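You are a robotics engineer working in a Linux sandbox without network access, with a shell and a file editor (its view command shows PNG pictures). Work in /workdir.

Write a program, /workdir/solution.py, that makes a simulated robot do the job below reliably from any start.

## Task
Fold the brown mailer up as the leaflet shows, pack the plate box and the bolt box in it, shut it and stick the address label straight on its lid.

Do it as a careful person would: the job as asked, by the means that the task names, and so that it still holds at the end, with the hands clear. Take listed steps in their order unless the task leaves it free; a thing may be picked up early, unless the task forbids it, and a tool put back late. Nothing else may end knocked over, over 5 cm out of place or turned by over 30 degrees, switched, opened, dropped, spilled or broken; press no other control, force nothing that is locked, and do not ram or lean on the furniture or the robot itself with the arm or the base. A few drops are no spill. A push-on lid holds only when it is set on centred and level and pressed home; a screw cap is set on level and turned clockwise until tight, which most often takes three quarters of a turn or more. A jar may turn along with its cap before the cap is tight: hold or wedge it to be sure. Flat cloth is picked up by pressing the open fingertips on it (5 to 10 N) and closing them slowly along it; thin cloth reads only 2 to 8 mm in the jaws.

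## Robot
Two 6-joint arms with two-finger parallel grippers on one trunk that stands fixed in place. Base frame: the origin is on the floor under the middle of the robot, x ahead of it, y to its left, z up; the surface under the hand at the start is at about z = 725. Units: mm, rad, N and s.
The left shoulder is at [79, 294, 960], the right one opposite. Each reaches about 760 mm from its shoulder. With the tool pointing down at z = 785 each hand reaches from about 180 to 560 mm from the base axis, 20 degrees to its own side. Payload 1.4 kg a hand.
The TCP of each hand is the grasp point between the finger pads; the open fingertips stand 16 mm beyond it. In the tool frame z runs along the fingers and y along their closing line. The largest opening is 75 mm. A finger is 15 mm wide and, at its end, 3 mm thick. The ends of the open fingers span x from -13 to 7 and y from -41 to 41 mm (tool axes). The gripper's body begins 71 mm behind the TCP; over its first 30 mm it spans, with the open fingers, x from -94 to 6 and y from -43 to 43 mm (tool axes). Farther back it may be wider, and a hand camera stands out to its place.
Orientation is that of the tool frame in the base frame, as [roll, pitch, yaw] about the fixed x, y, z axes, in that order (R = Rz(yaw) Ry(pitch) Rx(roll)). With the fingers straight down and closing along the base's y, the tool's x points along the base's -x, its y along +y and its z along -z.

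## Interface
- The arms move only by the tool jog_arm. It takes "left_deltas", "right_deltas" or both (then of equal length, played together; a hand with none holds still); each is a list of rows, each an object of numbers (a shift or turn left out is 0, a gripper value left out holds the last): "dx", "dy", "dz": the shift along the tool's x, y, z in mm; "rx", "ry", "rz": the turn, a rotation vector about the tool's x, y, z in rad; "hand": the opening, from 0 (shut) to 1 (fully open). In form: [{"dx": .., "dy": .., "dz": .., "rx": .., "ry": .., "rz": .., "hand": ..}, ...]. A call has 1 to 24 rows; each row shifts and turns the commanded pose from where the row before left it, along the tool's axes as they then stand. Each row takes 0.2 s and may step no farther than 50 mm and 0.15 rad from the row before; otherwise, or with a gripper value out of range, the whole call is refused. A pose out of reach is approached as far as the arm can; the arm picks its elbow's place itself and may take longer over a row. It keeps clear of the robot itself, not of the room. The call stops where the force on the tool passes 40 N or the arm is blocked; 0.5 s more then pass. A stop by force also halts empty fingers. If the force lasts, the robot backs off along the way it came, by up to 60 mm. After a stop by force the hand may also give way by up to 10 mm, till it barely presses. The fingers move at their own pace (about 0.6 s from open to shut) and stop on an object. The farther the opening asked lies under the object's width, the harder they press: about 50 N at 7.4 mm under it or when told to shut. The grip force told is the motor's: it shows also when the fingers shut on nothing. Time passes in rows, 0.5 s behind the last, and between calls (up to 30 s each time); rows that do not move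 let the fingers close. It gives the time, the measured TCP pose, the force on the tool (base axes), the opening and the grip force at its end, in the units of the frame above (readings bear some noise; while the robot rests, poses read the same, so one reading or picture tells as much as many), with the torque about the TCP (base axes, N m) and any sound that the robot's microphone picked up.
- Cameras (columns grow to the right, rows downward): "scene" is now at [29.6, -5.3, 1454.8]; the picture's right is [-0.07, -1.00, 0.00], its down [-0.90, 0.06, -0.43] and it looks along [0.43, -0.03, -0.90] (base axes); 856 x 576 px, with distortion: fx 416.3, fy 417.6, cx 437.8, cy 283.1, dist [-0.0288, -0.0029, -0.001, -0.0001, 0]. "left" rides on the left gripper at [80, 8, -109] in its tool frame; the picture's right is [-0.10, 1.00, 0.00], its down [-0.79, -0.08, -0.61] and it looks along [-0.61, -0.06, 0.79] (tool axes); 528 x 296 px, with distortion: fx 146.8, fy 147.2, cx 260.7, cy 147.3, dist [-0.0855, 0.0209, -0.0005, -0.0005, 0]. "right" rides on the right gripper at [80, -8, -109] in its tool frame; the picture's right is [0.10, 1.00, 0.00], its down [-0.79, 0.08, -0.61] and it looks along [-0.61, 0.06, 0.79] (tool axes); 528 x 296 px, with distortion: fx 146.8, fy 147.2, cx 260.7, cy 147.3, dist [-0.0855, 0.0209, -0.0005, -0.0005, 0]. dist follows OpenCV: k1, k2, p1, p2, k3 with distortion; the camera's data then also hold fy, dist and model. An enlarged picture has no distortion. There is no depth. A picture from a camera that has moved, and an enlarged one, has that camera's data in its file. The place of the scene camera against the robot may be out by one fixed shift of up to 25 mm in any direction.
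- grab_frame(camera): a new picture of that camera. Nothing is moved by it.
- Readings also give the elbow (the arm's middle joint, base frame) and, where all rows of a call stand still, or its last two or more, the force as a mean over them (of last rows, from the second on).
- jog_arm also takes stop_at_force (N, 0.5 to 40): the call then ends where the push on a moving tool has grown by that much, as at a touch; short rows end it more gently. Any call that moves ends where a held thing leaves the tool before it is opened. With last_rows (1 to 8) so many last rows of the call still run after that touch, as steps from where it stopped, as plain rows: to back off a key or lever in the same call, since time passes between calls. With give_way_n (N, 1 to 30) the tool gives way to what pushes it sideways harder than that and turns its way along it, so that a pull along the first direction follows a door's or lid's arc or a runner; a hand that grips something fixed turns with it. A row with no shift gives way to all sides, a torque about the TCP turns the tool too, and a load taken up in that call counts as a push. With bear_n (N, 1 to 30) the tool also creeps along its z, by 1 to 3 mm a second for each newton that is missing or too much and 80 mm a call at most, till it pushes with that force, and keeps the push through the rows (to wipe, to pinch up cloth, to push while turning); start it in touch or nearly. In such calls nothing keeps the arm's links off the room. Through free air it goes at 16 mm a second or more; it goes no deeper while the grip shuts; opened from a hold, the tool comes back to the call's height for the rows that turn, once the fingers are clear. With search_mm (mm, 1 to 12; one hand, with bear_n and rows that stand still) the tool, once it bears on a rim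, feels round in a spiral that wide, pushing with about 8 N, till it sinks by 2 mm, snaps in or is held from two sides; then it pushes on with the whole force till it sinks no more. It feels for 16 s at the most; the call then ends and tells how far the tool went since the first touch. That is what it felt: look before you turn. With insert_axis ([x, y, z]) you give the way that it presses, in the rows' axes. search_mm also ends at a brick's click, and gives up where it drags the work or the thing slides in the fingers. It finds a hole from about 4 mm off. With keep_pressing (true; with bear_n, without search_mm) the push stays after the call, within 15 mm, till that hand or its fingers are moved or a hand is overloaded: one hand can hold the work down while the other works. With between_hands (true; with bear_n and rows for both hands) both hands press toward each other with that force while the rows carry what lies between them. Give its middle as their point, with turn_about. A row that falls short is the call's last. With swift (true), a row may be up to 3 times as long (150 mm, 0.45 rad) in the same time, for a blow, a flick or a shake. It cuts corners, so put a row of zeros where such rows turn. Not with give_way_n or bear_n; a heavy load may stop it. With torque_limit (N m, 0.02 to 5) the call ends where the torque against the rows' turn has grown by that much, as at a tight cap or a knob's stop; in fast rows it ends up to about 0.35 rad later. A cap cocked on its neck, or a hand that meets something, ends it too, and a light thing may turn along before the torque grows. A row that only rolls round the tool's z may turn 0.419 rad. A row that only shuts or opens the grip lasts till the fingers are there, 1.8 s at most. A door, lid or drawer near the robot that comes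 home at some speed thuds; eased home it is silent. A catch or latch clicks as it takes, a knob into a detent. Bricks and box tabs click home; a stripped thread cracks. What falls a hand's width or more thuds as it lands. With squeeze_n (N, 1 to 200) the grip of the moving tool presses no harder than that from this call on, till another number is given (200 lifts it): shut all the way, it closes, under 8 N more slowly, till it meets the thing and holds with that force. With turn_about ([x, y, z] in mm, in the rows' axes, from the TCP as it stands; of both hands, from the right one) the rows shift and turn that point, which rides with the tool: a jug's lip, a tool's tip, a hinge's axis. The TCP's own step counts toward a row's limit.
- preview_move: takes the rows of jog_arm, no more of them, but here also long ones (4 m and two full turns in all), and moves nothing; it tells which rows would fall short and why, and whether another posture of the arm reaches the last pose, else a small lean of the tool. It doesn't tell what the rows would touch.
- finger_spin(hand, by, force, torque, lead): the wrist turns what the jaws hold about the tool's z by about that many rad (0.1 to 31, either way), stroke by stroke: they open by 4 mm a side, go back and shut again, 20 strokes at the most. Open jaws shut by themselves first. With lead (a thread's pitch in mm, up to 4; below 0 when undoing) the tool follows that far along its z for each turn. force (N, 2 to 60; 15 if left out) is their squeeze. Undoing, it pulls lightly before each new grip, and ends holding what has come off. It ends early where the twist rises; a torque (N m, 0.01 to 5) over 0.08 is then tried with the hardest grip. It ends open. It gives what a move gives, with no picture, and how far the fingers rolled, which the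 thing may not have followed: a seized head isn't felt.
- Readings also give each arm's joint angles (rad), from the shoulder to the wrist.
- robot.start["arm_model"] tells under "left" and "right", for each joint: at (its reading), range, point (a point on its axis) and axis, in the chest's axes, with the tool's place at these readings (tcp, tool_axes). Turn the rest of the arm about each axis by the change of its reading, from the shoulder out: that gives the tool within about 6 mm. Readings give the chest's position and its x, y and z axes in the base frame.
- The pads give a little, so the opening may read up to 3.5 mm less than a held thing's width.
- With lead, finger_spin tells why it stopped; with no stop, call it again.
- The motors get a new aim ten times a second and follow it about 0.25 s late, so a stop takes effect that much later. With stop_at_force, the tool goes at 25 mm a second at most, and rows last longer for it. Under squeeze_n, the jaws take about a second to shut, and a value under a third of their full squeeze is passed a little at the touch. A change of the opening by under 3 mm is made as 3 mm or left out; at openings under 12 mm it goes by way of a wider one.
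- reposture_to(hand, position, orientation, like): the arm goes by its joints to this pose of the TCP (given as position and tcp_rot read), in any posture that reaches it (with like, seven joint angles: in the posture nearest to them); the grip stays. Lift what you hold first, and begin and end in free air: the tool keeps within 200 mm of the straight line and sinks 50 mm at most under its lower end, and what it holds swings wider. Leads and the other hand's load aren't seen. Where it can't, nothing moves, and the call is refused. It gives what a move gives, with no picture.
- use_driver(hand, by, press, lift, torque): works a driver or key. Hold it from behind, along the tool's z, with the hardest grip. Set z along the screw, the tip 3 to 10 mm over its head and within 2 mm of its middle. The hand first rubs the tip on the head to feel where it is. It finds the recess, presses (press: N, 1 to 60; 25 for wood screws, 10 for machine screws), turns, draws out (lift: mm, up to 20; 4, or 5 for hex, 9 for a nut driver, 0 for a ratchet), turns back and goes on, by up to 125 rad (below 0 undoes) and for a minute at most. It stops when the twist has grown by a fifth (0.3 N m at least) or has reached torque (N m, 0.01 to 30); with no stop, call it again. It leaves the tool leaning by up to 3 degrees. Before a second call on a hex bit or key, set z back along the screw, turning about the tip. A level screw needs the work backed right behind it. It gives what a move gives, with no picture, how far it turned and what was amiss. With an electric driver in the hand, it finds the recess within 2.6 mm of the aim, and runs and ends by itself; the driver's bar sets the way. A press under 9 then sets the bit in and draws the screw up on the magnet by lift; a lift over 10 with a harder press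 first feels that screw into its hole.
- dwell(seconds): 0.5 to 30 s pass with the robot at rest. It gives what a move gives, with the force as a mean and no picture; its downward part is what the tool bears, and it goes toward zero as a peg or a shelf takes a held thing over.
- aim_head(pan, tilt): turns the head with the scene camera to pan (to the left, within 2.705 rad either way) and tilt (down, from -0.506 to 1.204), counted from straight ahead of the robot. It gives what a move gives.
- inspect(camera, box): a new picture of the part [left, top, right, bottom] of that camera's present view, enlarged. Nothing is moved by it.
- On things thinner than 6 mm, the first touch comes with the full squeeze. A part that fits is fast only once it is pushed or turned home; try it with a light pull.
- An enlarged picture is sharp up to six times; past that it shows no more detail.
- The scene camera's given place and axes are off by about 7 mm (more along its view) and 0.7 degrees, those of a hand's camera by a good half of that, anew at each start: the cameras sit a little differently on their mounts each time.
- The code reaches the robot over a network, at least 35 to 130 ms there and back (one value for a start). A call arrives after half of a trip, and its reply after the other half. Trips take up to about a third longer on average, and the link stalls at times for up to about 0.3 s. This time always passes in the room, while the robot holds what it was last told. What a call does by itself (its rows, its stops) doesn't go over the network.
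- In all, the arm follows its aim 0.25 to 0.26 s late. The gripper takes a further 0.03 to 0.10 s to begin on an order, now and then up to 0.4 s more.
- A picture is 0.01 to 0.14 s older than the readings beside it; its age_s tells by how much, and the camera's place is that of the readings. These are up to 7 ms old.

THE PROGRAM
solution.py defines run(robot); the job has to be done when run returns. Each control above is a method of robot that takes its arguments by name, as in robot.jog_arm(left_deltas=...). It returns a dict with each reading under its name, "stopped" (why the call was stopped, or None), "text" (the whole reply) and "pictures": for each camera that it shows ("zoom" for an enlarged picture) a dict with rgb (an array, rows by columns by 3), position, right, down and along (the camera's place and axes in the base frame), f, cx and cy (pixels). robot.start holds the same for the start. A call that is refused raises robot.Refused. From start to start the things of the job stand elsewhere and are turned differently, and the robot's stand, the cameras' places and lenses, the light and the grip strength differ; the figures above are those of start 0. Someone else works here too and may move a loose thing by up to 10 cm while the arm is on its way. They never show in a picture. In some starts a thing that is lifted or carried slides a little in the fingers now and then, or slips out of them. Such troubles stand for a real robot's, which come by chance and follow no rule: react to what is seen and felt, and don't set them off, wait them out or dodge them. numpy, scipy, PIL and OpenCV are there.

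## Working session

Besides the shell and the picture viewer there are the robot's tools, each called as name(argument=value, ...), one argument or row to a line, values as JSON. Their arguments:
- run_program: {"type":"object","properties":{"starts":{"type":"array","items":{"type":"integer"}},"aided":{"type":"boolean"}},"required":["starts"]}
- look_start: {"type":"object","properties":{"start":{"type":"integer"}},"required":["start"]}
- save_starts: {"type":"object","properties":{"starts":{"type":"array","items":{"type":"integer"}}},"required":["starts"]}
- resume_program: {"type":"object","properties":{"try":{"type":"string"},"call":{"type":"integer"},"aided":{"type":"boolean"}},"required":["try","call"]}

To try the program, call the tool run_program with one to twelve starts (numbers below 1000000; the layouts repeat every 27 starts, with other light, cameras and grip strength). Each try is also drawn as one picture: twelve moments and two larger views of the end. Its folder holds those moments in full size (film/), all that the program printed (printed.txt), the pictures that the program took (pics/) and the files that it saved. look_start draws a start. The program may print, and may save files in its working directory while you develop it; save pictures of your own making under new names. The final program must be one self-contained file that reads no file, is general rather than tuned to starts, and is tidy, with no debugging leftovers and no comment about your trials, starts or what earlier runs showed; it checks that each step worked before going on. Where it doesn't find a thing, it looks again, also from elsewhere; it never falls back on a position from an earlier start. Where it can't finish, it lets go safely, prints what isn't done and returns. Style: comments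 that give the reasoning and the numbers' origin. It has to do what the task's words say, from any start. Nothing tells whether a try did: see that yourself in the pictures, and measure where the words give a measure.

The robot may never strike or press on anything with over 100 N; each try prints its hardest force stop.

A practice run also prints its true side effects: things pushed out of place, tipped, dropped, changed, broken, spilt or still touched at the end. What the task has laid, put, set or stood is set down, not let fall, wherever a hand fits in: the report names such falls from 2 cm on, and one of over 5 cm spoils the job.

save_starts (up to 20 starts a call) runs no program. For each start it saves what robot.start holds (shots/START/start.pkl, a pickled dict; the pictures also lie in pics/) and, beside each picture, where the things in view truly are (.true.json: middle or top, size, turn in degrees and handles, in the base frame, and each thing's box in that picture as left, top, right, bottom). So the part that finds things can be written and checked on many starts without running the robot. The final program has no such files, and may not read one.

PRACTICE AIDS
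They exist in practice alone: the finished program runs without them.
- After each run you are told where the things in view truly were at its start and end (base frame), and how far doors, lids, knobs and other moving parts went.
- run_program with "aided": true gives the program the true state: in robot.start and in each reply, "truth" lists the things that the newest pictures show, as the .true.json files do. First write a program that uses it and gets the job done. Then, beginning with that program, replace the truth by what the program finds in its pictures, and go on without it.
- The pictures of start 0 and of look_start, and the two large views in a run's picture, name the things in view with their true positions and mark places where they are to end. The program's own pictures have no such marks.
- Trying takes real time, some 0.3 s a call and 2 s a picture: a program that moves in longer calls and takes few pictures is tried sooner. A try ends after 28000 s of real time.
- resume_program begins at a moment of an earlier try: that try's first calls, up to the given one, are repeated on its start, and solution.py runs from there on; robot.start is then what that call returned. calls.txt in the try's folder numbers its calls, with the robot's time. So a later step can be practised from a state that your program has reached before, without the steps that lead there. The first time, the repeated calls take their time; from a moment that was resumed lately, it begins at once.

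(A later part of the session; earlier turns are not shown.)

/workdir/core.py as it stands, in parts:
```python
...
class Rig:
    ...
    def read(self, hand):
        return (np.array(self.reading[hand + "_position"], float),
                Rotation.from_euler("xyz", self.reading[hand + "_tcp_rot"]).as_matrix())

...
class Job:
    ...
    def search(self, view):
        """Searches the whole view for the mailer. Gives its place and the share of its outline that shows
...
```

```bash
cd /workdir; cat src/o_fold.py
```

```text
    def track(self, hand, aims, stride=2, **options):
        """Plays pushes a few at a time, each time making up for how far the soft arm has fallen short.
        That is done along the push only: friction ties the finger to the card in the other ways."""
        bias = 0.0
        for k in range(0, len(aims), stride):
            part = aims[k:k + stride]
            self.play(hand, [a.moved(bias * unit(a.force), force=a.force) for a in part], **options)
            miss = part[-1].point - self.mailer.local(self.rig.tip(hand, part[-1].at))
            bias = np.clip(bias + 0.7 * miss @ unit(part[-1].force) * (not self.dry), -20, 20)
            self.trace(f"miss {miss} bias {bias:.0f}", hand)

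    def pry(self, move):
        """The first hold on the edge is only as deep as the card is thick; once the flap stays up a little,
        the finger takes it again from lower down."""
        rig, hand, hinge, stand, inner, wide = self.rig, move.hand, move.hinge, move.stand, move.inner, move.wide
        push, axis, outwards = -21 * UP, self.mailer.R @ np.cross(hinge.flat, hinge.raised), self.mailer.R @ hinge.flat
        rolls, shift = [26, 44], 0.0

        def rolled(angle, opening, width, part=1.0):
            # The squeeze draws the inner fingertip towards the crease: pull against that.
            force = part * push - 4 * min(angle / 20, 1) * (opening < wide) * outwards
            return Aim(pivot.point, turn(axis * np.radians(angle)) @ pivot.R, opening, force, inner(width))
        self.travel(hand, stand.moved(25 * UP).placed(self.mailer))
        for _ in range(4):
            self.play(hand, [stand.moved(shift * hinge.flat + 8 * UP)], step=8)
            miss = (stand.point + shift * hinge.flat - self.mailer.local(rig.tip(hand, stand.at))) * (1 - UP)
            both = Aim(stand.tcp + move.R @ inner(0) + shift * hinge.flat + miss, move.R, wide, at=inner(0))
            self.play(hand, [both.moved(3 * UP), both, both.moved(0, force=-10 * UP)], step=8)
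            for _ in range(2):
                rig.go({hand: rig.here(hand, inner(0.6 * wide)).moved(0, force=push)}, step=8)
            rig.go({hand: [rig.aims[hand].moved(0, move.length - 12, push)] * 2}, squeeze_n=12)
            # The opening tells how far inside the crease the inner fingertip stands, unless the outer one
            # has stood on the flap and slid along it.
            width = rig.opening(hand) if not self.dry else move.length + 7
            pivot, inside = rig.here(hand, inner(width)), width - move.length + 1
            shift += 3.5 if inside < -8 else np.clip(inside - move.inside + 2, -5, 2)
            roll = rolls.pop(0) if inside > 3 else 1
            # The jaws may follow only as far as the rising edge comes nearer. Left to shut, they would
            # draw the inner fingertip onto the flap, which would lay it flat again.
            rig.go({hand: [rolled(a, width - (4 if a < 28 else 7.5), width) for a in np.linspace(0, roll, 8)]}, swing=0.06)
            self.trace(f"rolled from {width:.0f}", hand)
            rig.go({hand: [rolled(roll, wide, wide)] * 2}, squeeze_n=200)
            rig.go({hand: [rolled(a, wide, wide, 0.5) for a in np.linspace(roll, 1, 4)]}, swing=0.1)
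            self.let_go(hand, 14 if rolls else 45)
            if not rolls:
                return
        self.let_go(hand)

    def start_flap(self, name, moves):
        """Pries the named flap in one of the given ways, while the other hand holds the base."""
        move = moves[self.arrange(*[move.work for move in moves])]
        self.hold(OTHER[move.hand], BASE, lambda x, y: abs(x + 40 * SIDE[move.hand]) + abs(y), move.work[move.hand], force=15)
        self.pry(move)
        self.let_go(OTHER[move.hand])
        self.angles[name] = 18

    def fold_front(self):
        moves = [FrontFold(hand, self.angles["front"]) for hand in HANDS]
        move = moves[self.arrange(*[move.work for move in moves])]
        hand = move.hand
        self.travel(hand, move.entry[0].placed(self.mailer))
        self.hold(OTHER[hand], BASE, lambda x, y: abs(x + SIDE[hand] * 30) + 2 * y, move.work[hand], move.shapes, force=22)
        self.play(hand, move.entry, step=10)
        self.track(hand, move.arc, step=10)
        self.rig.wait(8)
        self.trace("over", hand)
        self.play(hand, move.out, step=15)
        self.angles["front"] = 81
        self.let_go(OTHER[hand])

    def fold_back(self, move):
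        hand, grip = move.hand, move.grip
        self.arrange(move.work)
        self.travel(hand, move.entry[0].placed(self.mailer))
        self.hold(OTHER[hand], BASE, lambda x, y: abs(x) - 2 * y, move.first[::2], [{"back": a} for a in (70, 86)])
        self.play(hand, move.entry, step=10)
        self.play(hand, [grip(0, 0, w, 24, 5) for w in (40, 30, 20, 10, 7)], step=10)
        self.play(hand, [grip(0, 0, 0, 24, 6)] * 3, squeeze_n=12)
        self.trace("pinched", hand)
        self.track(hand, move.first, step=12)
        self.trace("up", hand)
        # The lid would come down on a hand that stands on the base, so that hand moves to the side flap.
        self.play(hand, [grip(a) for a in (74, 64, 54, 44)], step=20)
        self.let_go(OTHER[hand], 70)
        self.angles["back"] = 44
        self.hold(OTHER[hand], FLAPS[OTHER[hand]], lambda x, y: abs(x), move.second[::2], [{"back": a} for a in (90, 110, 125, move.over)])
        self.track(hand, move.second, step=12)
        self.rig.wait(8)
        self.trace("over", hand)
        self.play(hand, [grip(a) for a in np.linspace(move.over, 82, 7)], step=20)
        self.play(hand, [grip(82).moved(0, 30)] * 2, squeeze_n=200)
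        self.play(hand, [grip(82).moved(-60 * grip(82).R[:, 2], 30)], step=15)
        self.angles.update({"back": 81, f"{hand} wing": 5})
        self.let_go(OTHER[hand])

    def pusher(self, hand, stations):
        """Aims for a shut fingertip at each station (point, push, the card's shape there; mailer frame).
        Of all chains of attitudes, it takes the one that keeps best clear of card, things and joint limits."""
        rig, R = self.rig, self.mailer.R @ ATTITUDES
        other, costs = rig.balls(OTHER[hand]), []
        for k, (point, push, shape) in enumerate(stations):
            tree = cKDTree(np.vstack([self.mailer(card_points(shape)), *self.things.values()]))
            # Neither edge of the triangular finger may pass through the card.
            edges = np.vstack([R @ edge for edge in (vec(0, 0, -1), unit(vec(-1, 0, -1)))])
            crossed = Card(self.mailer, shape).cast(self.mailer(point), edges).min(1).reshape(2, -1).min(0) < 100
            cost = np.where(crossed, np.inf, 0.0)
            # The first station must also be open to a hand that comes in along its fingers.
            for back in (0,) if k else (0, 25, 55):
                tcp = self.mailer(point) - np.einsum("nij,nj->ni", R, leading(ATTITUDES, push)) - back * R[..., 2]
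                margin = rig.margin(hand, tcp, R)
                cost += np.where(margin > 0.08, (40 * np.maximum(0.35 - margin, 0)) ** 2, np.inf)
                good = np.isfinite(cost)
                centres, radii = balls = arm_balls(rig.arms[hand], tcp[good], R[good], 0)
                free = np.minimum(tree.query(centres, distance_upper_bound=70)[0], centres[..., 2] - self.table) - radii
                # The farther a part is from the fingertip, the less sure its place.
                need = np.minimum(0.35 * (np.linalg.norm(centres - self.mailer(point), axis=-1) - 10), 25)
                cost[good] += (np.maximum(need - free, 0) ** 2 * 8 / (np.maximum(need, 0) + 3)).max(1) + np.maximum(45 - gap(balls, other), 0) ** 2
            costs.append(cost)
        chain, total = cheapest_chain(costs, SWING_COST)
        self.note(f"pusher cost {total:.0f}", *[f"{np.degrees(np.arctan2(*R[1::-1, 2])):.0f}/{np.degrees(np.arccos(-R[2, 2])):.0f}/{np.degrees(np.arctan2(*R[1::-1, 0])):.0f}" for R in ATTITUDES[chain]])
        return [Aim(point, R, 0, push, leading(R, push)) for (point, push, _), R in zip(stations, ATTITUDES[chain])]

    def push_flap(self, hand, name, over, rest, spot, force, seconds=5):
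        """Pushes the standing flap `name` to the angle `over` by a finger on `spot` (panel, x, y), keeps it
        there till the crease has set, and backs out. It should spring back to `rest`."""
        start = self.angles.get(name, 0)
        way = np.sign(over - start)

        def station(angle, behind, force):
            shape = {**self.angles, name: angle}
            point, normal = outside(shape, *spot, behind if way > 0 else -behind - CARD)
            return point, way * force * normal, shape
        angles = np.linspace(start + 5 * way, over, int(abs(over - start) / 14) + 2)
        first, *arc = self.pusher(hand, [station(start, 18, 1e-3)] + [station(a, 0, force) for a in angles])
        clear = first.moved(-55 * first.R[:, 2])
        self.approach(hand, clear)
        self.play(hand, [first], step=15)
        self.track(hand, arc, 3, step=12)
        self.rig.wait(seconds)
        self.play(hand, [a.moved(0) for a in arc[::-1]] + [first, clear], step=25)
        self.angles[name] = rest
        self.trace("done", hand)

    def fold_ear(self, hand, wall):
        name, holds = f"{hand} {wall} ear", self.holding
        if not holds:
            self.hold(OTHER[hand], FLAPS[OTHER[hand]], lambda x, y: abs(x), force=20)
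        self.push_flap(hand, name, 158, 90, (name, SIDE[hand] * 149, 86 if wall == "back" else -86), 1.0)

    def right_wall(self, hand, wall):
        spot = (f"{hand} wing", SIDE[hand] * 128, 195) if wall == "back" else ("front", SIDE[hand] * 70, -108)
        self.push_flap(hand, wall, 96, 79, spot, 1.0 if wall == "back" else 3.0, 1)

    def flatten_wing(self, hand):
        name = f"{hand} wing"
        self.push_flap(hand, name, -15, 0, (name, SIDE[hand] * 135, 195), 1.2, 4)

    def close_side(self, hand):
        move = SideRoll(hand, self.bent(f"{hand} outer"), self.bent(f"{hand} top", f"{hand} inner"))
        rig, root = self.rig, move.root
        self.travel(hand, move.entry[0].placed(self.mailer))
        if not self.holding:
            self.hold(OTHER[hand], BASE, lambda x, y: abs(x + 50 * SIDE[hand]) + abs(y), move.work[hand], [move.shape(90, 90)], force=20)
        self.look()
        self.play(hand, move.entry, step=10)
        self.track(hand, move.lift, 4, step=12)
        self.trace("lifted", hand)
        self.track(hand, move.bend, step=10)
        # The inner wall passes the ears only while the outer one stands within 84 to 91 degrees.
        for shift in np.outer((0, 3, -3, 6, -6), root.flat):
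            bias = np.zeros(3)
            for aim in move.close[:-3]:
                for _ in range(3):
                    self.play(hand, [aim.moved(bias + shift, force=aim.force)], step=6)
                    miss = aim.point + shift - self.mailer.local(rig.tip(hand, fingertip(aim.R, root.flat, rig.opening(hand))))
                    bias = np.clip(bias + 0.8 * miss * (1, 0, 0.6) * (not self.dry), (-15, 0, -5), (15, 0, 8))
                    if abs(miss[0]) < 1.6 and miss[2] > -4:
                        break
                if miss[2] < -8:
                    self.trace(f"jam {miss}", hand)
                    break
            else:
                break
        self.play(hand, [a.moved(bias * (1, 0, 0) + shift, force=a.force) for a in move.close[-3:]], step=6)
        self.latch_side(move)

    def latch_side(self, move):
        """Rolling the hand about its palm works as a cam, and brings the tabs over their slots."""
        rig, hand, clicks = self.rig, move.hand, self.rig.clicks
        x, y = self.mailer.local(rig.tip(hand, PALM))[0], move.palm[1]

        def press(roll, force, squeeze, opening=0):
            """The hand sinks as the wall gives, so the force is fed forward from where it has got to."""
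            palm = np.clip(self.mailer.local(rig.tip(hand, PALM)), (x, y - 9, 0), (x, y + 5, np.inf))
            aim = Aim(palm, move.attitude(roll), opening, -force * UP, PALM).placed(self.mailer)
            if rig.margin(hand, *rig.arms[hand].command(aim)) > 0.02 or roll < 10:
                rig.go({hand: [aim] * 3}, step=8, swing=0.04, squeeze_n=squeeze)
            return palm[2] - self.mailer.local(rig.tip(hand, PALM))[2]
        press(0, 8, 35, 13)
        for force, rolls in itertools.product((23, 26), ((7, 11, 15, 19, 22, 25, 28), (3, 13, 23, 28))):
            for part in (0.5, 0.8, 1, 1, 1, 1):
                if rig.clicks > clicks or press(7, part * force, 9) < 2.5 and part == 1:
                    break
            # Outer wall, ears and inner wall read 9 mm or more.
            if rig.opening(hand) < 7.5 and not self.dry:
                raise Blocked("the side wall is not between the fingers")
            for roll in rolls:
                if rig.clicks == clicks:
                    press(roll, force, 16 if len(rolls) > 4 else 25)
        self.trace(f"latch {roll} {force} clicks {rig.clicks - clicks}", hand)
        if rig.clicks == clicks and not self.dry:
            raise Blocked("the tabs do not click")
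        press(3, 20, 200, 22)
        self.angles.update({f"{hand} outer": 90, f"{hand} top": 82, f"{hand} inner": 97})
        # The hand stays on the finished wall, to hold the box and to move it.
        self.release()
        press(3, 14, 200, 4)
        press(8, 14, 200, 4)
        self.holding = hand

    def release(self):
        """Takes the hand that holds the mailer off it."""
        hand = self.holding
        if not hand:
            return
        aim = self.rig.aims[hand]
        if np.array_equal(aim.at, PALM):
            R = self.mailer.R @ SideRoll(hand).attitude(0)
            self.rig.go({hand: [Aim(aim.point, R, 30, force * UP, PALM) for force in [aim.force[2]] * 3 + [0]]}, step=8)
        elif aim.opening == 0:
            self.rig.go({hand: [aim.moved(0)] + [aim.moved(0, 24)] * 2}, step=8)
        self.let_go(hand, 80)
        self.travel(hand, self.home(hand))
```

```bash
cd /workdir; sed -n '/^class Pry/,/^class FrontFold/p' src/g_moves.py; cat V; grep -nE "^==|pry:|rolled|true/seen" runs/115_start0/verbose.txt | sed -n 1,75p | cut -c1-150
```

```text
class Pry:
    """Raises a flat flap: one fingertip stands just inside its crease, the other squeezes its cut edge, and
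    the hand rolls about the first. The slight roll at the start sets the outer fingertip on the table."""

    def __init__(self, hand, hinge, length, side, lean):
        self.hand, self.hinge, self.length, self.wide = hand, hinge, length, min(length + 18, OPEN)
        self.R = hinge.astride(90 - 2.3, side, lean)
        self.inside = max(9, 66 - length)
        self.stand = Aim(hinge.at(0, -self.inside, -CARD / 2), self.R, self.wide, at=self.inner(self.wide))
        self.work = {hand: [Aim(self.stand.point, hinge.astride(88 + roll, side, lean), self.wide, -21 * UP, self.stand.at)
                            for roll in (0, 15, 30, 44)]}

    def inner(self, opening):
        return fingertip(self.R, -self.hinge.flat, opening)


class FrontFold:
#!/bin/bash
# ./V run 'start regex' lines : compact verbose log from a match on
cd /workdir; d=$(ls -d runs/$1* | head -1)
grep -v travel $d/verbose.txt | sed -E 's/ r e\[[^]]*\] F(\[[^]]*\]) w62[^ ]*/ r\1/; s/ l e\[[^]]*\] F(\[[^]]*\]) w62[^ ]*/ l\1/; s/^([0-9]+)s ([a-z_]+):[0-9]+/\1 \2/; s/\(the readings are from after the stop\); the commanded pose is now the measured one//' | awk -v p="$2" '$0~p{f=1} f' | grep -vE "${X:-^\$}" | cut -c1-${W:-150} | head -${3:-40}
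54: true/seen | err [3 1] 0.2
58:== 116s left side come off the
83: true/seen | err [2 1] -0.4
106: true/seen | err [2 1] -0.2
116:202s pry:1750 l e[-1 2 2] F[0 -0 1] w75/0 r e[1 -0 -1] F[-1 1 15] w61/0 
117:204s pry:1753 l e[-4 -2 -3] F[-1 -0 9] w75/0 r e[1 -0 -1] F[1 1 17] w61/0 
118:206s pry:1755 l e[-4 -3 -2] F[1 -1 21] w75/0 r e[1 -0 -1] F[-1 2 16] w61/0 
119:207s pry:1755 l e[-0 1 -0] F[1 -2 23] w75/0 r e[1 -0 -1] F[-1 2 15] w61/0 
120:213s pry:1756 l e[0 -0 0] F[2 -1 22] w72/7 r e[1 -0 -1] F[-2 2 14] w61/0 
121:215s pry:1765 l e[10 1 1] F[-4 -2 23] w66/0 r e[1 -0 -1] F[-2 1 17] w61/0 
122:216s pry:1767 l e[4 1 2] F[1 -0 24] w74/0 r e[1 -0 -1] F[-1 2 16] w61/0 
123:218s pry:1768 l e[2 3 2] F[2 1 12] w75/0 r e[1 -0 -1] F[-1 2 17] w61/0 
125:221s pry:1750 l e[1 2 1] F[-0 -0 1] w75/0 r e[1 -0 -1] F[-1 2 16] w61/0 
126:223s pry:1753 l e[-3 -3 -3] F[1 1 8] w75/0 r e[1 -0 -1] F[-1 1 16] w61/0 
127:224s pry:1755 l e[-3 -2 -2] F[1 -0 23] w75/0 r e[1 -0 -1] F[0 2 16] w61/0 
128:225s pry:1755 l e[-0 -0 -0] F[1 -2 22] w75/0 r e[1 -0 -1] F[-1 3 16] w61/0 
129:231s pry:1756 l e[-0 -0 -0] F[0 -1 23] w74/9 r e[1 -0 -1] F[-1 2 16] w61/0 
130:234s pry:1765 l e[11 0 -0] F[-5 -1 23] w66/0 r e[1 -0 -1] F[-2 1 15] w61/0 
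131:235s pry:1767 l e[6 1 2] F[2 0 24] w73/0 r e[1 -0 -1] F[0 2 15] w61/0 
132:237s pry:1768 l e[2 3 2] F[1 0 12] w75/0 r e[1 -0 -1] F[-1 2 17] w61/0 
140: true/seen | err [3 1] -0.3
141:== 248s left side come off the RETRY
151:266s pry:1750 l e[-0 2 2] F[0 1 1] w75/0 r e[1 -0 -1] F[-1 2 15] w61/0 
152:268s pry:1753 l e[-3 -3 -3] F[0 -2 10] w75/0 r e[1 -0 -1] F[-1 2 16] w61/0 
153:270s pry:1755 l e[-4 -3 -2] F[1 -0 22] w75/0 r e[1 -0 -1] F[-0 1 16] w61/0 
154:271s pry:1755 l e[1 1 -0] F[-1 -2 23] w75/0 r e[1 -0 -1] F[-1 1 16] w61/0 
155:277s pry:1756 l e[2 -0 -0] F[1 0 23] w69/8 r e[1 -0 -1] F[-2 2 16] w61/0 
156:279s pry:1765 l e[8 2 2] F[-4 -2 24] w67/8 r e[1 -0 -1] F[-2 3 14] w61/0 | Linner=15 Ltop=13
157:280s pry:1767 l e[4 2 2] F[2 -1 25] w74/0 r e[1 -0 -1] F[-0 1 16] w61/0 | Linner=-1 Ltop=1
158:282s pry:1768 l e[3 4 2] F[1 1 11] w75/0 r e[1 -0 -1] F[0 1 18] w61/0 
160:285s pry:1750 l e[-1 1 -1] F[0 0 1] w75/0 r e[1 -0 -1] F[-1 2 16] w61/0 
161:287s pry:1753 l e[-3 -3 -3] F[1 -0 8] w75/0 r e[1 -0 -1] F[-2 3 16] w61/0 
162:289s pry:1755 l e[-3 -2 -1] F[1 -1 22] w75/0 r e[1 -0 -1] F[-1 2 16] w61/0 
163:290s pry:1755 l e[-0 -0 -0] F[1 -1 21] w75/0 r e[1 -0 -1] F[-1 2 15] w61/0 
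164:296s pry:1756 l e[0 -0 -0] F[1 -2 23] w73/7 r e[1 -0 -1] F[-1 1 15] w61/0 
165:298s pry:1765 l e[11 -0 -0] F[-4 -2 24] w67/0 r e[1 -0 -1] F[-1 1 14] w61/0 
166:300s pry:1767 l e[6 1 2] F[-1 -2 24] w73/0 r e[1 -0 -1] F[0 2 17] w61/0 
167:302s pry:1768 l e[2 3 1] F[1 -0 12] w75/0 r e[1 -0 -1] F[-2 2 14] w61/0 
175: true/seen Linner=-1/9! | err [3 1] -0.3
176:== 313s left side come off the RETRY
186:331s pry:1750 l e[-1 2 2] F[-0 1 1] w75/0 r e[1 -0 -1] F[-1 1 15] w61/0 
187:333s pry:1753 l e[-4 -3 -3] F[0 1 10] w75/0 r e[1 -0 -1] F[-1 1 15] w61/0 
188:335s pry:1755 l e[-4 -2 -2] F[1 -2 23] w75/0 r e[1 -0 -1] F[-1 3 14] w61/0 
189:336s pry:1755 l e[0 -0 0] F[0 -2 21] w75/0 r e[1 -0 -1] F[-1 3 16] w61/0 
190:342s pry:1756 l e[1 -1 -1] F[2 -0 22] w70/7 r e[1 -0 -1] F[-1 2 15] w61/0 
191:344s pry:1765 l e[10 1 2] F[-5 -2 25] w65/0 r e[1 -0 -1] F[-2 2 14] w61/0 
192:345s pry:1767 l e[4 2 2] F[0 -1 24] w74/0 r e[1 -0 -1] F[-0 1 15] w61/0 
193:347s pry:1768 l e[2 4 2] F[1 -0 13] w75/0 r e[1 -0 -1] F[-1 2 16] w61/0 
195:350s pry:1750 l e[-0 1 -0] F[2 2 -0] w75/0 r e[1 -0 -1] F[-1 1 14] w61/0 
196:352s pry:1753 l e[-3 -1 -3] F[0 1 9] w75/0 r e[1 -0 -1] F[-0 2 15] w61/0 
197:354s pry:1755 l e[-3 -3 -2] F[1 -2 23] w75/0 r e[1 -0 -1] F[-2 0 13] w61/0 
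198:355s pry:1755 l e[0 1 1] F[1 -2 23] w75/0 r e[1 -0 -1] F[-1 1 15] w61/0 
199:361s pry:1756 l e[3 -0 0] F[0 -1 24] w67/10 r e[1 -0 -1] F[-1 1 14] w61/0 
200:364s pry:1765 l e[8 1 0] F[-5 -0 22] w62/10 r e[1 -0 -1] F[-3 1 15] w61/0 | Linner=46 Ltop=3
201:365s pry:1767 l e[4 2 2] F[2 -1 24] w73/0 r e[1 -0 -1] F[-0 1 15] w61/0 | Linner=18 Ltop=2
202:368s pry:1768 l e[0 4 1] F[-1 -1 14] w75/0 r e[1 -0 -1] F[-1 1 16] w61/0 
210: true/seen Linner=18/20 | err [3 1] -0.3
211:== 378s right side come off th
221:395s pry:1750 l e[-1 1 -1] F[-2 -2 16] w61/0 r e[2 -0 2] F[-1 0 0] w75/0 
222:398s pry:1753 l e[-1 1 -1] F[-3 -2 15] w61/0 r e[2 -4 -2] F[-0 1 10] w74/0 
223:399s pry:1755 l e[-1 1 -1] F[-2 -1 15] w61/0 r e[2 -5 -3] F[-1 0 23] w74/0 
224:400s pry:1755 l e[-1 1 -1] F[-3 -2 15] w61/0 r e[1 -0 -0] F[-2 -0 23] w74/0 
225:406s pry:1756 l e[-1 1 -1] F[-1 -1 16] w61/0 r e[0 0 -0] F[-1 -1 22] w73/7 
226:409s pry:1765 l e[-1 1 -1] F[-2 -1 15] w61/0 r e[-8 3 1] F[4 -2 24] w69/0 
227:410s pry:1767 l e[-0 1 -1] F[-2 -2 16] w61/0 r e[-4 2 2] F[-0 -2 23] w74/0 
228:412s pry:1768 l e[-0 1 -1] F[-3 -2 17] w61/0 r e[-0 4 3] F[-0 0 11] w75/0 
230:414s pry:1750 l e[-1 1 -1] F[-1 -2 15] w61/0 r e[1 -2 0] F[-0 -1 0] w75/0 
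231:416s pry:1753 l e[-0 1 -1] F[-2 -1 16] w61/0 r e[2 -5 -2] F[0 -0 9] w74/0 
232:418s pry:1755 l e[-0 1 -1] F[-2 -2 15] w61/0 r e[2 -4 -3] F[-3 -0 20] w74/0 
233:419s pry:1755 l e[-0 1 -1] F[-2 -0 15] w61/0 r e[-0 -2 -1] F[-2 0 22] w74/0 
234:425s pry:1756 l e[-0 0 -1] F[-1 -1 16] w61/0 r e[-1 -1 -1] F[-2 -0 22] w71/8 
235:428s pry:1765 l e[-0 1 -1] F[-2 -2 16] w61/0 r e[-10 4 0] F[3 -3 24] w64/0 
236:429s pry:1767 l e[-0 1 -1] F[-1 -1 15] w61/0 r e[-6 4 2] F[-1 -0 24] w73/0 
237:432s pry:1768 l e[-0 0 -1] F[-2 -1 17] w61/0 r e[-0 5 2] F[-1 -0 12] w75/0 
245: true/seen Rinner=0/10! | err [3 1] -0.3
```

```bash
cd /workdir; cat > prysum.py <<'EOF'
import sys,glob,re
for d in sorted(glob.glob(f'runs/{sys.argv[1]}_*')):
    L=open(d+'/verbose.txt').read().split('\n'); what=''; out=[]
    P=[(i,l) for i,l in enumerate(L) if ' pry:' in l or l.startswith('==') or 'true/seen' in l]
    cur=''
    for i,l in P:
        if l.startswith('=='):
            if 'come off' in l: out.append('\n  '+' '.join(l.split()[2:4])+':')
            what=l; continue
        if 'come off' not in what or 'true/seen' in l: continue
        m=re.findall(r'([lr]) e(\[[^]]*\]) F(\[[^]]*\]) w(\d+)/(\d+)',l)
        m=[x for x in m if not(x[3] in('61','62') and x[4]=='0' and float(x[2][1:-1].split()[2])<19)] or m
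        t=l.split('|')[1] if '|' in l else ''
        out.append((m[0],t,int(re.search(r'pry:(\d+)',l)[1])))
    s=d.split('/')[1]; prev=None
    for o in out:
        if isinstance(o,str): s+=o; prev=None; continue
        (h,e,F,w,g),t,ln=o
        if prev!=f'{w}/{g}' and int(w)<74 or t: s+=f' {w}/{g}{t}'
        if prev and int(w)==75 and not prev.startswith('75'): s+=' ;'
        prev=f'{w}/{g}'
    print(s)
EOF
python3 prysum.py 115 | cut -c1-230; grep -n "def fingertip" -A8 src/*.py; grep -n "def astride" -A10 src/*.py;  grep -n "def command" -A22 src/a_base.py
```

```text
115_start0
  left side: 72/7 66/0 ; 66/0 73/0 ;
  left side: 69/8 67/8 Linner=15 Ltop=13 74/0 Linner=-1 Ltop=1 ; 73/7 67/0 73/0 ;
  left side: 70/7 65/0 ; 67/10 62/10 Linner=46 Ltop=3 73/0 Linner=18 Ltop=2 ;
  right side: 73/7 69/0 ; 71/8 64/0 73/0 ;
  right side: 70/8 68/10 Rinner=15 Rtop=13 74/0 Rinner=-0 Rtop=1 ; 73/7 66/0 73/0 ;
  right side: 72/8 66/0 ; 73/8 66/0 73/0 ;
  right side: 73/8 69/0 ; 73/7 66/0 73/0 ;
115_start10
  left side: 68/10 66/11 Linner=15 Ltop=12 74/0 Linner=-1 Ltop=1 ; 73/8 63/0 ;
  left side: 67/8 63/9 Linner=19 Ltop=8 74/0 Linner=3 Ltop=0 ; 69/9 62/8 Linner=44 Ltop=6 74/0 Linner=17 Ltop=1 ;
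  right side: 73/8 67/0 ; 67/0 ;
  right side: 73/8 67/0 ; 68/8 60/0 Rinner=19 73/0
  front wall: 68/10 65/3 front=28 74/0 front=8 ; 72/9 64/0 front=58 73/0 front=25
  lid come: 73/0 64/8 61/4 Lwing=29 71/0 Lwing=8 72/0 65/11 56/6 Lwing=54 71/0 Lwing=24 72/0
115_start14
  left side: 67/8 66/9 Linner=14 Ltop=12 74/0 Linner=-1 Ltop=1 68/8 62/6 Linner=39 Ltop=7 74/0 Linner=14 Ltop=1 ;
  right side: 62/12 62/11 ; 71/8 69/8 Rinner=15 Rtop=13 74/0 Rinner=-0 Rtop=1 ; 71/10 62/2 Rinner=37 Rtop=10 73/0 Rinner=12 Rtop=1 ;
  front wall: 67/8 65/9 front=28 74/0 front=7 ; 71/8 62/0 front=25 73/0
  lid come: 72/0 63/8 60/5 Lwing=29 72/0 Lwing=8 73/0 62/9 53/0 Lwing=55 71/0 Lwing=24 72/0
115_start17
  left side: 68/8 65/10 Linner=14 Ltop=12 74/0 Linner=-1 Ltop=1 ; 67/8 60/6 Linner=44 73/0 Linner=17
  right side: 70/7 67/8 Rinner=14 Rtop=12 74/0 Rinner=-0 Rtop=1 73/8 66/0 ;
  right side: 71/7 67/0 ; 71/8 61/0 73/0
  front wall: 71/9 67/11 front=29 74/0 front=8 ; 68/14 61/5 front=54 73/0 front=23
  lid come: 72/0 62/11 60/8 Rwing=29 72/0 Rwing=8 73/0 65/7 57/0 Rwing=25 72/0 73/0
115_start19
  left side: 73/8 68/0 ; 70/8 64/0 73/0
  left side: 68/8 66/9 Linner=15 Ltop=13 74/0 Linner=-0 Ltop=1 ; 66/14 62/9 Linner=42 Ltop=5 73/0 Linner=16 Ltop=1 ;
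  right side: 73/8 68/0 68/12 62/7 Rinner=41 Rtop=6 73/0 Rinner=15 Rtop=1 ;
  front wall: 70/11 68/11 front=27 74/0 front=8 ; 68/8 59/0 front=22 73/0
  lid come: 73/0 60/8 58/7 Lwing=27 72/0 Lwing=7 73/0 66/7 58/0 Lwing=58 71/0 Lwing=25 72/0
115_start22
  left side: 66/11 65/9 Linner=15 Ltop=12 74/0 Linner=-1 Ltop=1 ; 66/11 62/7 Linner=40 Ltop=6 74/0 Linner=16 Ltop=1 ;
  right side: 66/11 64/7 Rinner=14 Rtop=11 74/0 Rinner=-0 Rtop=1 ; 66/11 62/8 Rinner=39 Rtop=6 74/0 Rinner=14 Rtop=1 ;
  front wall: 66/10 63/0 ; 70/8 63/0 front=10 ;
  front wall: 66/9 64/7 front=37 74/0 front=12 ; 66/9
  lid come: 72/0 61/9 58/2 Rwing=29 61/0 Rwing=8 72/0 61/0 73/0 72/0 63/10 61/0 Rwing=53 61/0 Rwing=23
115_start25
  left side: 66/12 65/8 Linner=14 Ltop=12 74/0 Linner=-1 Ltop=1 ; 67/8 62/10 Linner=42 Ltop=4 73/0 Linner=16 Ltop=1 ;
  right side: 66/9 64/10 Rinner=15 Rtop=12 74/0 Rinner=0 Rtop=0 ; 67/8 63/9 Rinner=41 Rtop=7 73/0 Rinner=15 Rtop=2 ;
  front wall: 66/8 64/10 front=26 74/0 front=7 68/10 59/3 front=51 73/0 front=21
  lid come: 72/0 61/11 58/3 Lwing=29 71/0 Lwing=8 72/0 62/8 53/7 Lwing=55 71/0 Lwing=26 72/0
115_start3
  left side: 67/10 65/8 Linner=15 Ltop=13 74/0 Linner=-1 Ltop=1 ; 66/12 62/7 Linner=43 Ltop=5 73/0 Linner=17 Ltop=1 ;
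  right side: 63/9 62/14 Rinner=18 Rtop=8 74/0 Rinner=3 Rtop=0 ; 72/10 64/4 Rinner=42 Rtop=9 74/0 Rinner=16 Rtop=1 ;
  front wall: 62/9 ; 71/8 67/0 ; 67/10 59/0 ;
  front wall: 57/7 56/10 ; 66/9 65/9 front=26 74/0 front=6 ; 66/7 59/3 front=49 73/0 front=19 ;
  lid come: 72/0 64/9 60/3 Lwing=30 72/0 Lwing=9 73/0 63/10 55/0 Lwing=58 71/0 Lwing=26 73/0
src/a_base.py:114:def fingertip(R, towards, opening=OPEN):
src/a_base.py-115-    """The tool point at the tip of that finger which lies towards the given direction. The tip is
src/a_base.py-116-    12 mm wide, so a leaning finger stands on its lower corner."""
src/a_base.py-117-    return TIP + vec(-6 * np.clip(R[2, 0] / 0.15, -1, 1), np.sign(R[:, 1] @ towards) * (opening / 2 + 1), 0)
src/a_base.py-118-
src/a_base.py-119-
src/a_base.py-120-def leading(R, push):
src/a_base.py-121-    """The point of the shut fingertips (12 by 5 mm) that comes first in the direction `push`."""
src/a_base.py-122-    return TIP + np.clip(unit(push) @ R / 0.3, -1, 1) * (6, 2.5, 0)
src/b_mailer.py:54:    def astride(self, angle, side, lean):
src/b_mailer.py-55-        """The attitude of fingers that point down both faces of the flap at `angle`. They lean by `lean`
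src/b_mailer.py-56-        towards `side`, a way along the crease; the camera is on the other side."""
src/b_mailer.py-57-        return axes(side * sin(lean) - self.along(angle) * cos(lean), -side)
src/b_mailer.py-58-
src/b_mailer.py-59-
src/b_mailer.py-60-def panel_poses(angles):
src/b_mailer.py-61-    """For each panel the (R, t) that takes points of the flat blank to their folded places."""
src/b_mailer.py-62-    poses = {}
src/b_mailer.py-63-    for name, (parent, point, way, _) in PANELS.items():
src/b_mailer.py-64-        if parent is None:
240:    def command(self, aim):
241-        """The pose to command so that the soft joints, once bent, give the aim's pose and force."""
242-        q = self.solve(aim.tcp, aim.R)[0]
243-        p0, R0, pts, axs = self.chain(q + np.radians(self.errors[:6]))
244-        levers = np.cross(axs, (aim.point - self.errors[6:9])[..., None, :] - pts)
245-        p1, R1 = self.chain(q + (levers * aim.force[..., None, :]).sum(-1) / 1000 / self.STIFFNESS)[:2]
246-        return aim.tcp + p1 - p0 - self.errors[6:9], R1 @ np.swapaxes(R0, -1, -2) @ aim.R
247-
248-
249-def hand_balls(opening):
250-    """Balls (x, y, z, radius; tool frame) that fill fingers, slide, motor and camera."""
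251-    finger = [(1, 1, 13, 3), (-4, 3, 0, 6), (-2, 4, -15, 7), (-20, 4, -12, 6), (-2, 7, -32, 9),
252-              (-22, 7, -32, 9), (-42, 6, -32, 8)]
253-    balls = [(x, s * (opening / 2 + y), z, r) for x, y, z, r in finger for s in (-1, 1)]
254-    balls += [(x, s * (opening / 2 + 10), -58, 13) for x in (-6, -32, -58, -85) for s in (-1, 1)]
255-    balls += [(x, y, -86, 20) for x in (-12, -44, -76) for y in (-26, 0, 26)]
256-    balls += [(-44, 0, -120, 34), (-44, 0, -166, 40), (10, 0, -127, 9), (35, 0, -127, 9),
257-              (60, 0, -127, 9), (86, 0, -126, 22)]
258-    return np.array(balls, float)
259-
260-
261-LINKS = 11       # so many of an arm's balls, the last, fill the wrist's motor and the links
262-
```

```bash
cd /workdir; W=130 ./V 115_start22 '^422 ' 14; echo ....; grep -E "^==|true/seen|look share" runs/115_start22/log.txt | awk '/back wall stand/{f=1} f' | cut -c1-160 | head -40
```

```text
422 pry l e[3 7 2] F[-1 -7 22] w64/7 r[-2 0 14] | front=37
424 pry l e[2 2 1] F[0 0 24] w74/0 r[-0 0 14] | front=12
426 pry l e[5 2 3] F[-2 -0 14] w75/0 r[-2 1 15] 
427 let_go l e[0 -0 -2] F[1 -0 -1] w75/0 r[-1 -0 15] 
428 pry l e[3 -0 3] F[0 0 2] w75/0 r[-0 1 15] 
431 pry l e[-2 -2 -0] F[2 0 9] w75/0 r[-1 1 15] 
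433 pry l e[-5 -4 -4] F[0 1 19] w75/0 r[-0 1 13] 
434 pry l e[0 -0 -0] F[-0 -0 20] w75/0 r[-0 1 15] 
440 pry l e[-0 1 -0] F[0 -0 20] w66/9 r[-1 1 15] 
442s stopped in row 9 (right hand): the force on the tool passed its limit at 40 N 
 BLOCKED the front wall does not come off the table: stopped in row 9 (right hand): the force on the tool passed its limit at 40 N
445 recover l e[2 4 -8] F[-1 -1 -0] w72/0 r[-0 -1 1] | front=21
447 recover r e[1 -4 -9] F[0 0 0] w75/0 
 look share 0.92 moved [0 0] -0.3
....
== 629s back wall stand
   look share 0.89 moved [-3.  0.] 0.7
      true/seen front=79/79 | err [-7. -1.] -0.3
   look share 0.87 moved [ 2. -2.] -1.4
      true/seen back=78/78 | err [-6. -1.] 0.3
   look share 0.84 moved [ -7. -13.] 2.5
      true/seen back=75/75 | err [-5. -1.] -0.5
== 790s left back ear folded i
   look share 0.83 moved [ 0. -1.] 0.2
      true/seen back=62/64 Lbe=93/87 | err [-5. -2.] -0.4
== 828s left front ear folded 
   look share 0.84 moved [4. 5.] -2.2
      true/seen front=74/75 Lfe=91/91 | err [-6. -1.] -0.5
== 856s back wall has sunk
   look share 0.85 moved [-1. -2.] 1.0
      true/seen back=78/79 Rwing=-3/1 | err [-5. -1.] -0.5
== 883s left side wall locked
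   look share 0.86 moved [-0. -1.] -0.1
      true/seen | err [-5. -1.] -0.6
   look share 0.78 moved [4. 4.] -3.4
      true/seen Lfe=88/88 Linner=83/95! Louter=20/20 Ltop=10/11 | err [-6. -0.] -0.0
== 943s left side wall locked RETRY
   look share 0.82 moved [-0.  1.] -0.1
      true/seen | err [-5.  0.] -0.2
   look share 0.83 moved [2. 2.] -1.8
      true/seen front=79/79 Lbe=64/91! Lfe=82/82 Linner=77/56! Louter=11/11 Ltop=9/28! | err [-6. -1.] -0.0
== 1002s left side wall locked RETRY
   look share 0.80 moved [0. 0.] 0.0
      true/seen back=69/70 Lbe=64/92! Linner=77/57! Ltop=9/28! | err [-6. -1.] -0.0
   look share 0.76 moved [ 0. -0.] 0.0
      true/seen Lbe=64/91! Linner=80/29! | err [-6. -1.] -0.0
== 1061s left side wall locked RETRY
   look share 0.73 moved [ 0. -0.] 0.0
      true/seen Lbe=64/91! Linner=80/29! | err [-6. -1.] 0.0
   look share 0.79 moved [ 1. -0.] -0.2
      true/seen Lbe=82/82 Linner=83/15! | err [-5. -1.] -0.2
```

```bash
cd /workdir; cat src/n_place.py
```

```text
    # ------------------------------------------------------------ holding the card down

    def holder(self, hand, panel, cost, work=(), shapes=()):
        """The best way for `hand` to stand with both fingertips on the rectangle `panel` (mailer frame), and
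        its score. It keeps clear of the other hand's aims `work` and of the card as it is and in all `shapes`.
        `cost` rates a spot in mm."""
        rig, (x0, x1, y0, y1), z = self.rig, panel, CARD
        options = []
        for stance, tilt, azimuth in itertools.product((62,), (0, 12, 24, 36), range(0, 360, 30)):
            for camera in (azimuth, azimuth + 180) if tilt else (azimuth,):
                R = pointing(azimuth, tilt, camera)
                dx, dy = np.abs(R[:2, 1]) * stance / 2 + 8
                if x1 - x0 > 2 * dx and y1 - y0 > 2 * dy:
                    options += [Aim((x, y, z), R, stance) for x in np.arange(x0 + dx, x1 - dx, 15)
                                for y in np.linspace(y0 + dy, y1 - dy, 5)]
        price = np.array([0.1 * cost(*a.point[:2]) + 0.35 * np.degrees(np.arccos(-a.R[2, 2])) for a in options])
        tcp, R = stack(options)
        margin = np.minimum(rig.margin(hand, self.mailer(tcp), self.mailer.R @ R), (self.mailer(tcp)[:, 0] - self.edge - 25) / 100)
        other, work = rig.arms[OTHER[hand]], [a.placed(self.mailer) for a in work] + [rig.aims[OTHER[hand]]]
        poses = [pose for a in work for pose in ((a.tcp, a.R), other.true(*other.command(a)))]
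        balls = arm_balls(other, *map(np.array, zip(*poses)), max(a.opening or 0 for a in work))
        worker = cKDTree(balls[0].reshape(-1, 3)), np.tile(balls[1], len(poses))
        cards = np.vstack([card_points({**self.angles, **shape}) for shape in ({}, *shapes)])
        tree = cKDTree(np.vstack([self.mailer(cards[cards[:, 2] > z + 7]), *self.things.values()]))
        best = -1e9, None, 0, 0
        for i in sorted(np.flatnonzero(margin > 0.15), key=lambda i: price[i]):
            if 20 - price[i] < best[0]:
                break
            aim = options[i].placed(self.mailer)
            centres, radii = rig.balls(hand, aim, aim.opening)
            pressed = rig.arms[hand].command(aim.moved(0, force=-26 * UP))
            if rig.margin(hand, *pressed) < 0.08:
                continue
            distance, nearest = worker[0].query([centres, arm_balls(rig.arms[hand], *pressed, aim.opening)[0]], 12)
            between = ((distance - worker[1][nearest]).min((0, 2)) - radii).min() - 3
            free = (tree.query([centres, centres + 25 * UP])[0] - radii).min() - 5
            score = sum(min(room, 20) / 2 + 5 * min(room - 7, 0) for room in (between, free)) - price[i]
            if score > best[0]:
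                best = score, options[i], free, between
        if best[1]:
            self.note(f"holder {hand} free {best[2]:.0f} apart {best[3]:.0f} at {best[1].point} z {best[1].R[:, 2] * 10} x {best[1].R[:, 0] * 10}")
        return best[:2]

    def hold(self, hand, *wishes, force=26):
        """Holds the card down; the wishes are those of `holder`."""
        stand = self.holder(hand, *wishes)[1]
        if stand is None:
            raise Blocked("no place to hold the card down")
        self.approach(hand, stand.moved(25 * UP))
        self.rig.press(hand, stand.placed(self.mailer), force)
        self.holding = hand

    def let_go(self, hand, rise=30):
        aim, self.holding = self.rig.aims[hand], None if self.holding == hand else self.holding
        self.rig.go({hand: [aim.moved(0), aim.moved(rise * UP)]}, step=15)

    # ------------------------------------------------------------ placing the mailer

    def space(self, frames):
        """How far (mm) the card would be from other things, and its base from the table's edge, at each frame."""
        outline = card_points(self.angles)[::5, None]
        distance = self.obstacles(card=False).query(frames(outline), distance_upper_bound=60)[0].min(0)
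        corners = frames(np.array(list(itertools.product(BASE[:2], BASE[2:], [0])))[:, None])
        return np.minimum(np.minimum(distance, 60), corners[..., 0].min(0) - self.edge + 15)

    def rate(self, frames, work):
        """The room (mm; 100 for a radian from the arms' limits) that `work` would have with the mailer at each frame."""
        rig, card, room = self.rig, cKDTree(card_points(self.angles)), self.space(frames) + 5
        # To brush a box that is yet to be packed does no harm, so the boxes count as 6 mm lower.
        things = cKDTree(np.vstack([cloud - 6 * UP * ("box" in name) for name, cloud in self.things.items()]))
        for hand in HANDS:
            arm = rig.arms[hand]
            if hand not in work and not self.side_closed('left'):
                # It will have to hold the base down, which it can to 620 mm from its first joint.
                room = np.minimum(room, (620 - np.linalg.norm((frames(50 * SIDE[hand], 0, 0) - arm.foot)[:, :2], axis=1)) / 2)
            for step in work.get(hand, ()):
                live = np.flatnonzero(room > -15)
                aim = step.placed(frames[live])
                centres, radii = arm_balls(arm, aim.tcp, aim.R, step.opening)
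                rooms = [room[live], 100 * rig.margin(hand, aim.tcp, aim.R), 100 * rig.margin(hand, *arm.command(aim)) + 4,
                         (things.query(centres, distance_upper_bound=80)[0] - radii).min(1),
                         (card.query(frames[live].local(np.swapaxes(centres[:, -LINKS:], 0, 1)), distance_upper_bound=80)[0].T - radii[-LINKS:]).min(1) + 10]
                if step.tcp[2] < 25 and step.force[2] < -5:
                    rooms.append(aim.tcp[:, 0] - self.edge - 25)
                room[live] = np.min(rooms, 0)
        return room

    def worth(self, frames, work):
        """The room for `work`, where more than 20 mm add little and less than 10 count threefold."""
        return np.interp(self.rate(frames, work), (-100, 10, 20, 35), (-320, 10, 20, 26))

    def best_place(self, work):
        """The best frame for `work` that is not needlessly far away: its score, its worth and the frame."""
        grid = np.meshgrid(range(340, 520, 15), range(-180, 290, 20), range(-130, -45, 8))
        x, y, yaw = np.reshape(grid, (3, -1))
        places = Frame(np.c_[x, y, 0 * x + self.table], yaw)
        worth, free = self.worth(places, together(work, self.handle())), self.space(places) > 6
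        way = 0.03 * np.linalg.norm(places.origin - self.mailer.origin, axis=1) + 0.08 * np.abs(wrap(yaw - self.mailer.yaw))
        # Places that are cut off by other things are a last resort.
        regions = ndimage.label(free.reshape(grid[0].shape), np.ones((3, 3, 3)))[0].ravel()
        scores = worth - way - 25 * (regions != regions[np.where(free, way, np.inf).argmin()])
        return scores.max(), worth[scores.argmax()], places[scores.argmax()]

    def arrange(self, *works):
        """Moves the mailer, if need be, to where one of the `works` has room, and gives that work's number."""
        goal = None
        self.sight([name for name in SIZES if name in self.things])
        for count in range(7):
            here = np.array([self.worth(self.mailer[None], work)[0] for work in works])
            if here.max() < 14 and goal is None:
                _, best, goal = max(map(self.best_place, works), key=lambda option: option[0])
            if goal is None or here.max() > min(best - 4, 14) - 2 * count:
                break
            self.note(f"arrange from {self.mailer.origin[:2]} {self.mailer.yaw:.0f} worth {here} to {goal.origin[:2]} {goal.yaw:.0f} worth {best:.0f}")
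            try:
                (self.drag if self.handle() else self.slide)(self.route(goal))
            except Blocked as reason:
                self.note(f"BLOCKED arrange: {reason}")
                self.recover()
            self.review(place=(10, 4))
        self.note(f"arranged {self.mailer.origin[:2]} {self.mailer.yaw:.0f} worth {here}")
        if here.max() < -15:
            raise Blocked("there is no room")
        return int(here.argmax())

    def handle(self):
        """The pinch on a wall by which the box can be dragged, as work; none if it has to be slid."""
        if self.holding and self.rig.aims[self.holding].opening < 10:
            return {self.holding: [self.rig.aims[self.holding].placed(self.mailer.inverse())]}
        return {"right": [front_grip()]} if all(map(self.side_closed, HANDS)) and self.bent("lid") < 45 else {}

    def bent(self, *creases):
        return sum(self.angles.get(name, 0.0) for name in creases)

    def side_closed(self, hand):
        return self.bent(f"{hand} outer") > 78 and self.bent(f"{hand} outer", f"{hand} top", f"{hand} inner") > 250

    def route(self, goal):
        """Frames that lead the mailer to `goal` past the other things. It may turn either way round."""
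        start, best = self.mailer, (np.inf,)
        shifts = np.array(list(itertools.product(range(-120, 121, 15), range(-120, 121, 15), [0])), float)
        links = (np.linalg.norm(shifts[:, None] - shifts, axis=-1) / 10) ** 2
        spin = wrap(goal.yaw - start.yaw)
        for angle in [spin] + [spin - 360 * np.sign(spin)] * int(abs(spin) > 90):
            parts = np.linspace(0, 1, int(max(abs(angle) / 10, np.linalg.norm(goal.origin - start.origin) / 25)) + 3)
            stations = [Frame(start.origin + (goal.origin - start.origin) * t + shifts, np.full(len(shifts), start.yaw + angle * t)) for t in parts]
            costs = [np.maximum(20 - self.space(f), 0) ** 2 + np.maximum(f.origin[:, 0] - 530, 0) ** 2 / 10 + 4 for f in stations]
            costs[0] = costs[-1] = np.where(shifts.any(1), np.inf, 0)
            chain, cost = cheapest_chain(costs, links)
            best = min(best, (cost, [f[i] for f, i in zip(stations, chain)]), key=lambda b: b[0])
        self.note(f"route cost {best[0]:.0f} space {min(self.space(f[None])[0] for f in best[1]):.0f}")
        return best[1]

    def footholds(self, hand, stroke):
        """The best ways for a shut fingertip to stand on level card while the mailer goes through the frames
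        `stroke`. For each its room (mm), its spot in the mailer's frame, and its aims as one array."""
        rig, poses, spots = self.rig, panel_poses(self.angles), []
        for name, (R, t) in poses.items():
            low, high = SAMPLES[name].min(0) + 22, SAMPLES[name].max(0) - 22
            if abs(R[2, 2]) > cos(4) and (low < high)[:2].all() and "wing" not in name:
                spots += [R @ vec(x, y, 0) + t + CARD / 2 * UP for x in (low[0], high[0]) for y in (low[1], high[1])]
        cards, things, options = card_points(self.angles), self.obstacles(card=False), []
        ways = [(0, 0), (90, 0), (0, 15), (0, 30)] + [(SIDE[hand] * a, t) for a in (45, 90) for t in (15, 30)]
        for spot in spots:
            raised, best = cKDTree(np.vstack([cards[cards[:, 2] > spot[2] + 7], 999 * UP])), (-np.inf,)
            for (azimuth, tilt), camera in itertools.product(ways, (0, 180)):
                R = pointing(azimuth, tilt, azimuth + camera)
                aim = Aim(stroke(spot), np.tile(R, (len(stroke.yaw), 1, 1)), 0)
                room = min(100 * rig.margin(hand, aim.tcp, aim.R).min(), aim.point[:, 0].min() - self.edge - 15, 25)
                if room - tilt / 6 > max(best[0], 0):
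                    pulling = rig.arms[hand].command(aim.moved(0, force=7 * unit(np.gradient(aim.point, axis=0)) - 13 * UP))
                    centres, radii = rig.balls(hand, aim, 0)
                    free = np.minimum(things.query(centres)[0], raised.query(stroke.local(np.swapaxes(centres, 0, 1)))[0].T)
                    room = min(room, (free - radii).min(), 100 * rig.margin(hand, *pulling).min())
                    best = max(best, (room - tilt / 6, spot, aim), key=lambda b: b[0])
            options += [best] * int(best[0] > 2)
        return options

    def slide(self, frames):
        """Draws the mailer along `frames`, or the first of them, by a fingertip of each hand. One hand could
        not turn it, since the card rubs on the table as far out as its panels reach."""
        rig, pair = self.rig, None
        self.release()
        self.park()
        for count in (12, 8, 5, 3, 2):
            stroke = Frame([f.origin for f in frames[:count]], [f.yaw for f in frames[:count]])
            worth = lambda left, right: min(left[0], right[0], 15) + min(np.linalg.norm(left[1] - right[1]), 280) / 8
            pairs = sorted(itertools.product(*[self.footholds(h, stroke) for h in HANDS]), key=lambda p: -worth(*p))
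            between = lambda left, right: gap(rig.balls("left", left[2], 0), rig.balls("right", right[2], 0)).min()
            pair = next((p for p in pairs[:150] if worth(*p) > 24 and between(*p) > 45), None)
            if pair:
                break
        else:
            raise Blocked("the mailer is out of reach")
        self.note(f"slide {len(stroke.yaw)} of {len(frames)} worth {worth(*pair):.0f}", *[f"{p[0]:.0f} {p[1][:2]} {p[2].R[0, :, 2] * 10}" for p in pair])
        ways = {hand: [Aim(point, aim.R[0], 0) for point in aim.point] for hand, (_, _, aim) in zip(HANDS, pair)}
        self.travel("left", ways["left"][0].moved(25 * UP))
        self.approach("right", ways["right"][0].moved(25 * UP).placed(self.mailer.inverse()))
        try:
            self.draw(ways, 13)
        finally:
            self.mailer = min(frames[:count], key=lambda f: sum(np.linalg.norm(f(p[1]) - rig.tip(h)) for h, p in zip(HANDS, pair)))
        self.park()

    def draw(self, ways, force=11):
        """Stands each hand of {hand: aims} on its first aim, and draws what lies under it along the others."""
        rig = self.rig
        for hand, way in ways.items():
            rig.press(hand, way[0], force)
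        # The friction on the table, about 0.35, bends the soft arms back by 6 mm a newton. It is fed forward,
        # and what they still lag adds to the pull, up to what the fingertips' own friction can give.
        def pull(hand, way):
            wanted = 0.35 * force * way / (np.linalg.norm(way) + 2) + bias[hand]
            return wanted * min(0.62 * force / (np.linalg.norm(wanted) + 1e-9), 1)
        bias, last = {hand: np.zeros(3) for hand in ways}, len(ways["left"]) - 1
        lag = lambda hand, k: (ways[hand][k].point - rig.tip(hand, ways[hand][k].at)) * (1 - UP)
        for k in [*range(1, last), last, last, last]:
            ahead = {hand: lag(hand, k) for hand in ways}
            if k == last and max(map(np.linalg.norm, ahead.values())) < 3:
                break
            rig.go({hand: ways[hand][k].moved(0, force=pull(hand, way) - force * UP) for hand, way in ahead.items()}, step=12)
            for hand in ways:
                bias[hand] = 0.8 * bias[hand] + 0.1 * lag(hand, k) * (not self.dry)
        self.note("slid", *[f"miss {lag(h, -1)} bias {bias[h]}" for h in ways])
        # Bent arms would shoot the load on as they lift.
        rest = {hand: rig.here(hand, way[0].at).moved(0, 0) for hand, way in ways.items()}
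        rig.go({hand: [aim.moved(0, force=-force * UP), aim, aim.moved(30 * UP)] for hand, aim in rest.items()}, step=15)

    def drag(self, frames):
        """Moves the box along `frames` by the wall that a hand holds."""
        self.park()
        self.hold_front()
        rig, hand = self.rig, self.holding
        held = rig.aims[hand]
        grip = rig.here(hand, held.at).moved(0, held.opening, -3 * UP).placed(self.mailer.inverse())
        rig.go({hand: [grip.placed(frame) for frame in frames]}, step=15, swing=0.06)
        rig.go({hand: rig.aims[hand].moved(0, force=held.force)}, step=8)
        self.mailer = frames[-1]

    # ------------------------------------------------------------ folding

    def play(self, hand, aims, **options):
        """Plays aims given in the mailer's frame. A hand that holds the card down leans against their push."""
        paths = {hand: [a.placed(self.mailer) for a in aims]}
        if self.holding == OTHER[hand]:
            stand = self.rig.aims[self.holding]
            paths[self.holding] = [stand.moved(0, force=stand.force * UP - 0.7 * a.force * (1 - UP))
                                   for a in paths[hand]]
        self.rig.go(paths, **options)
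```

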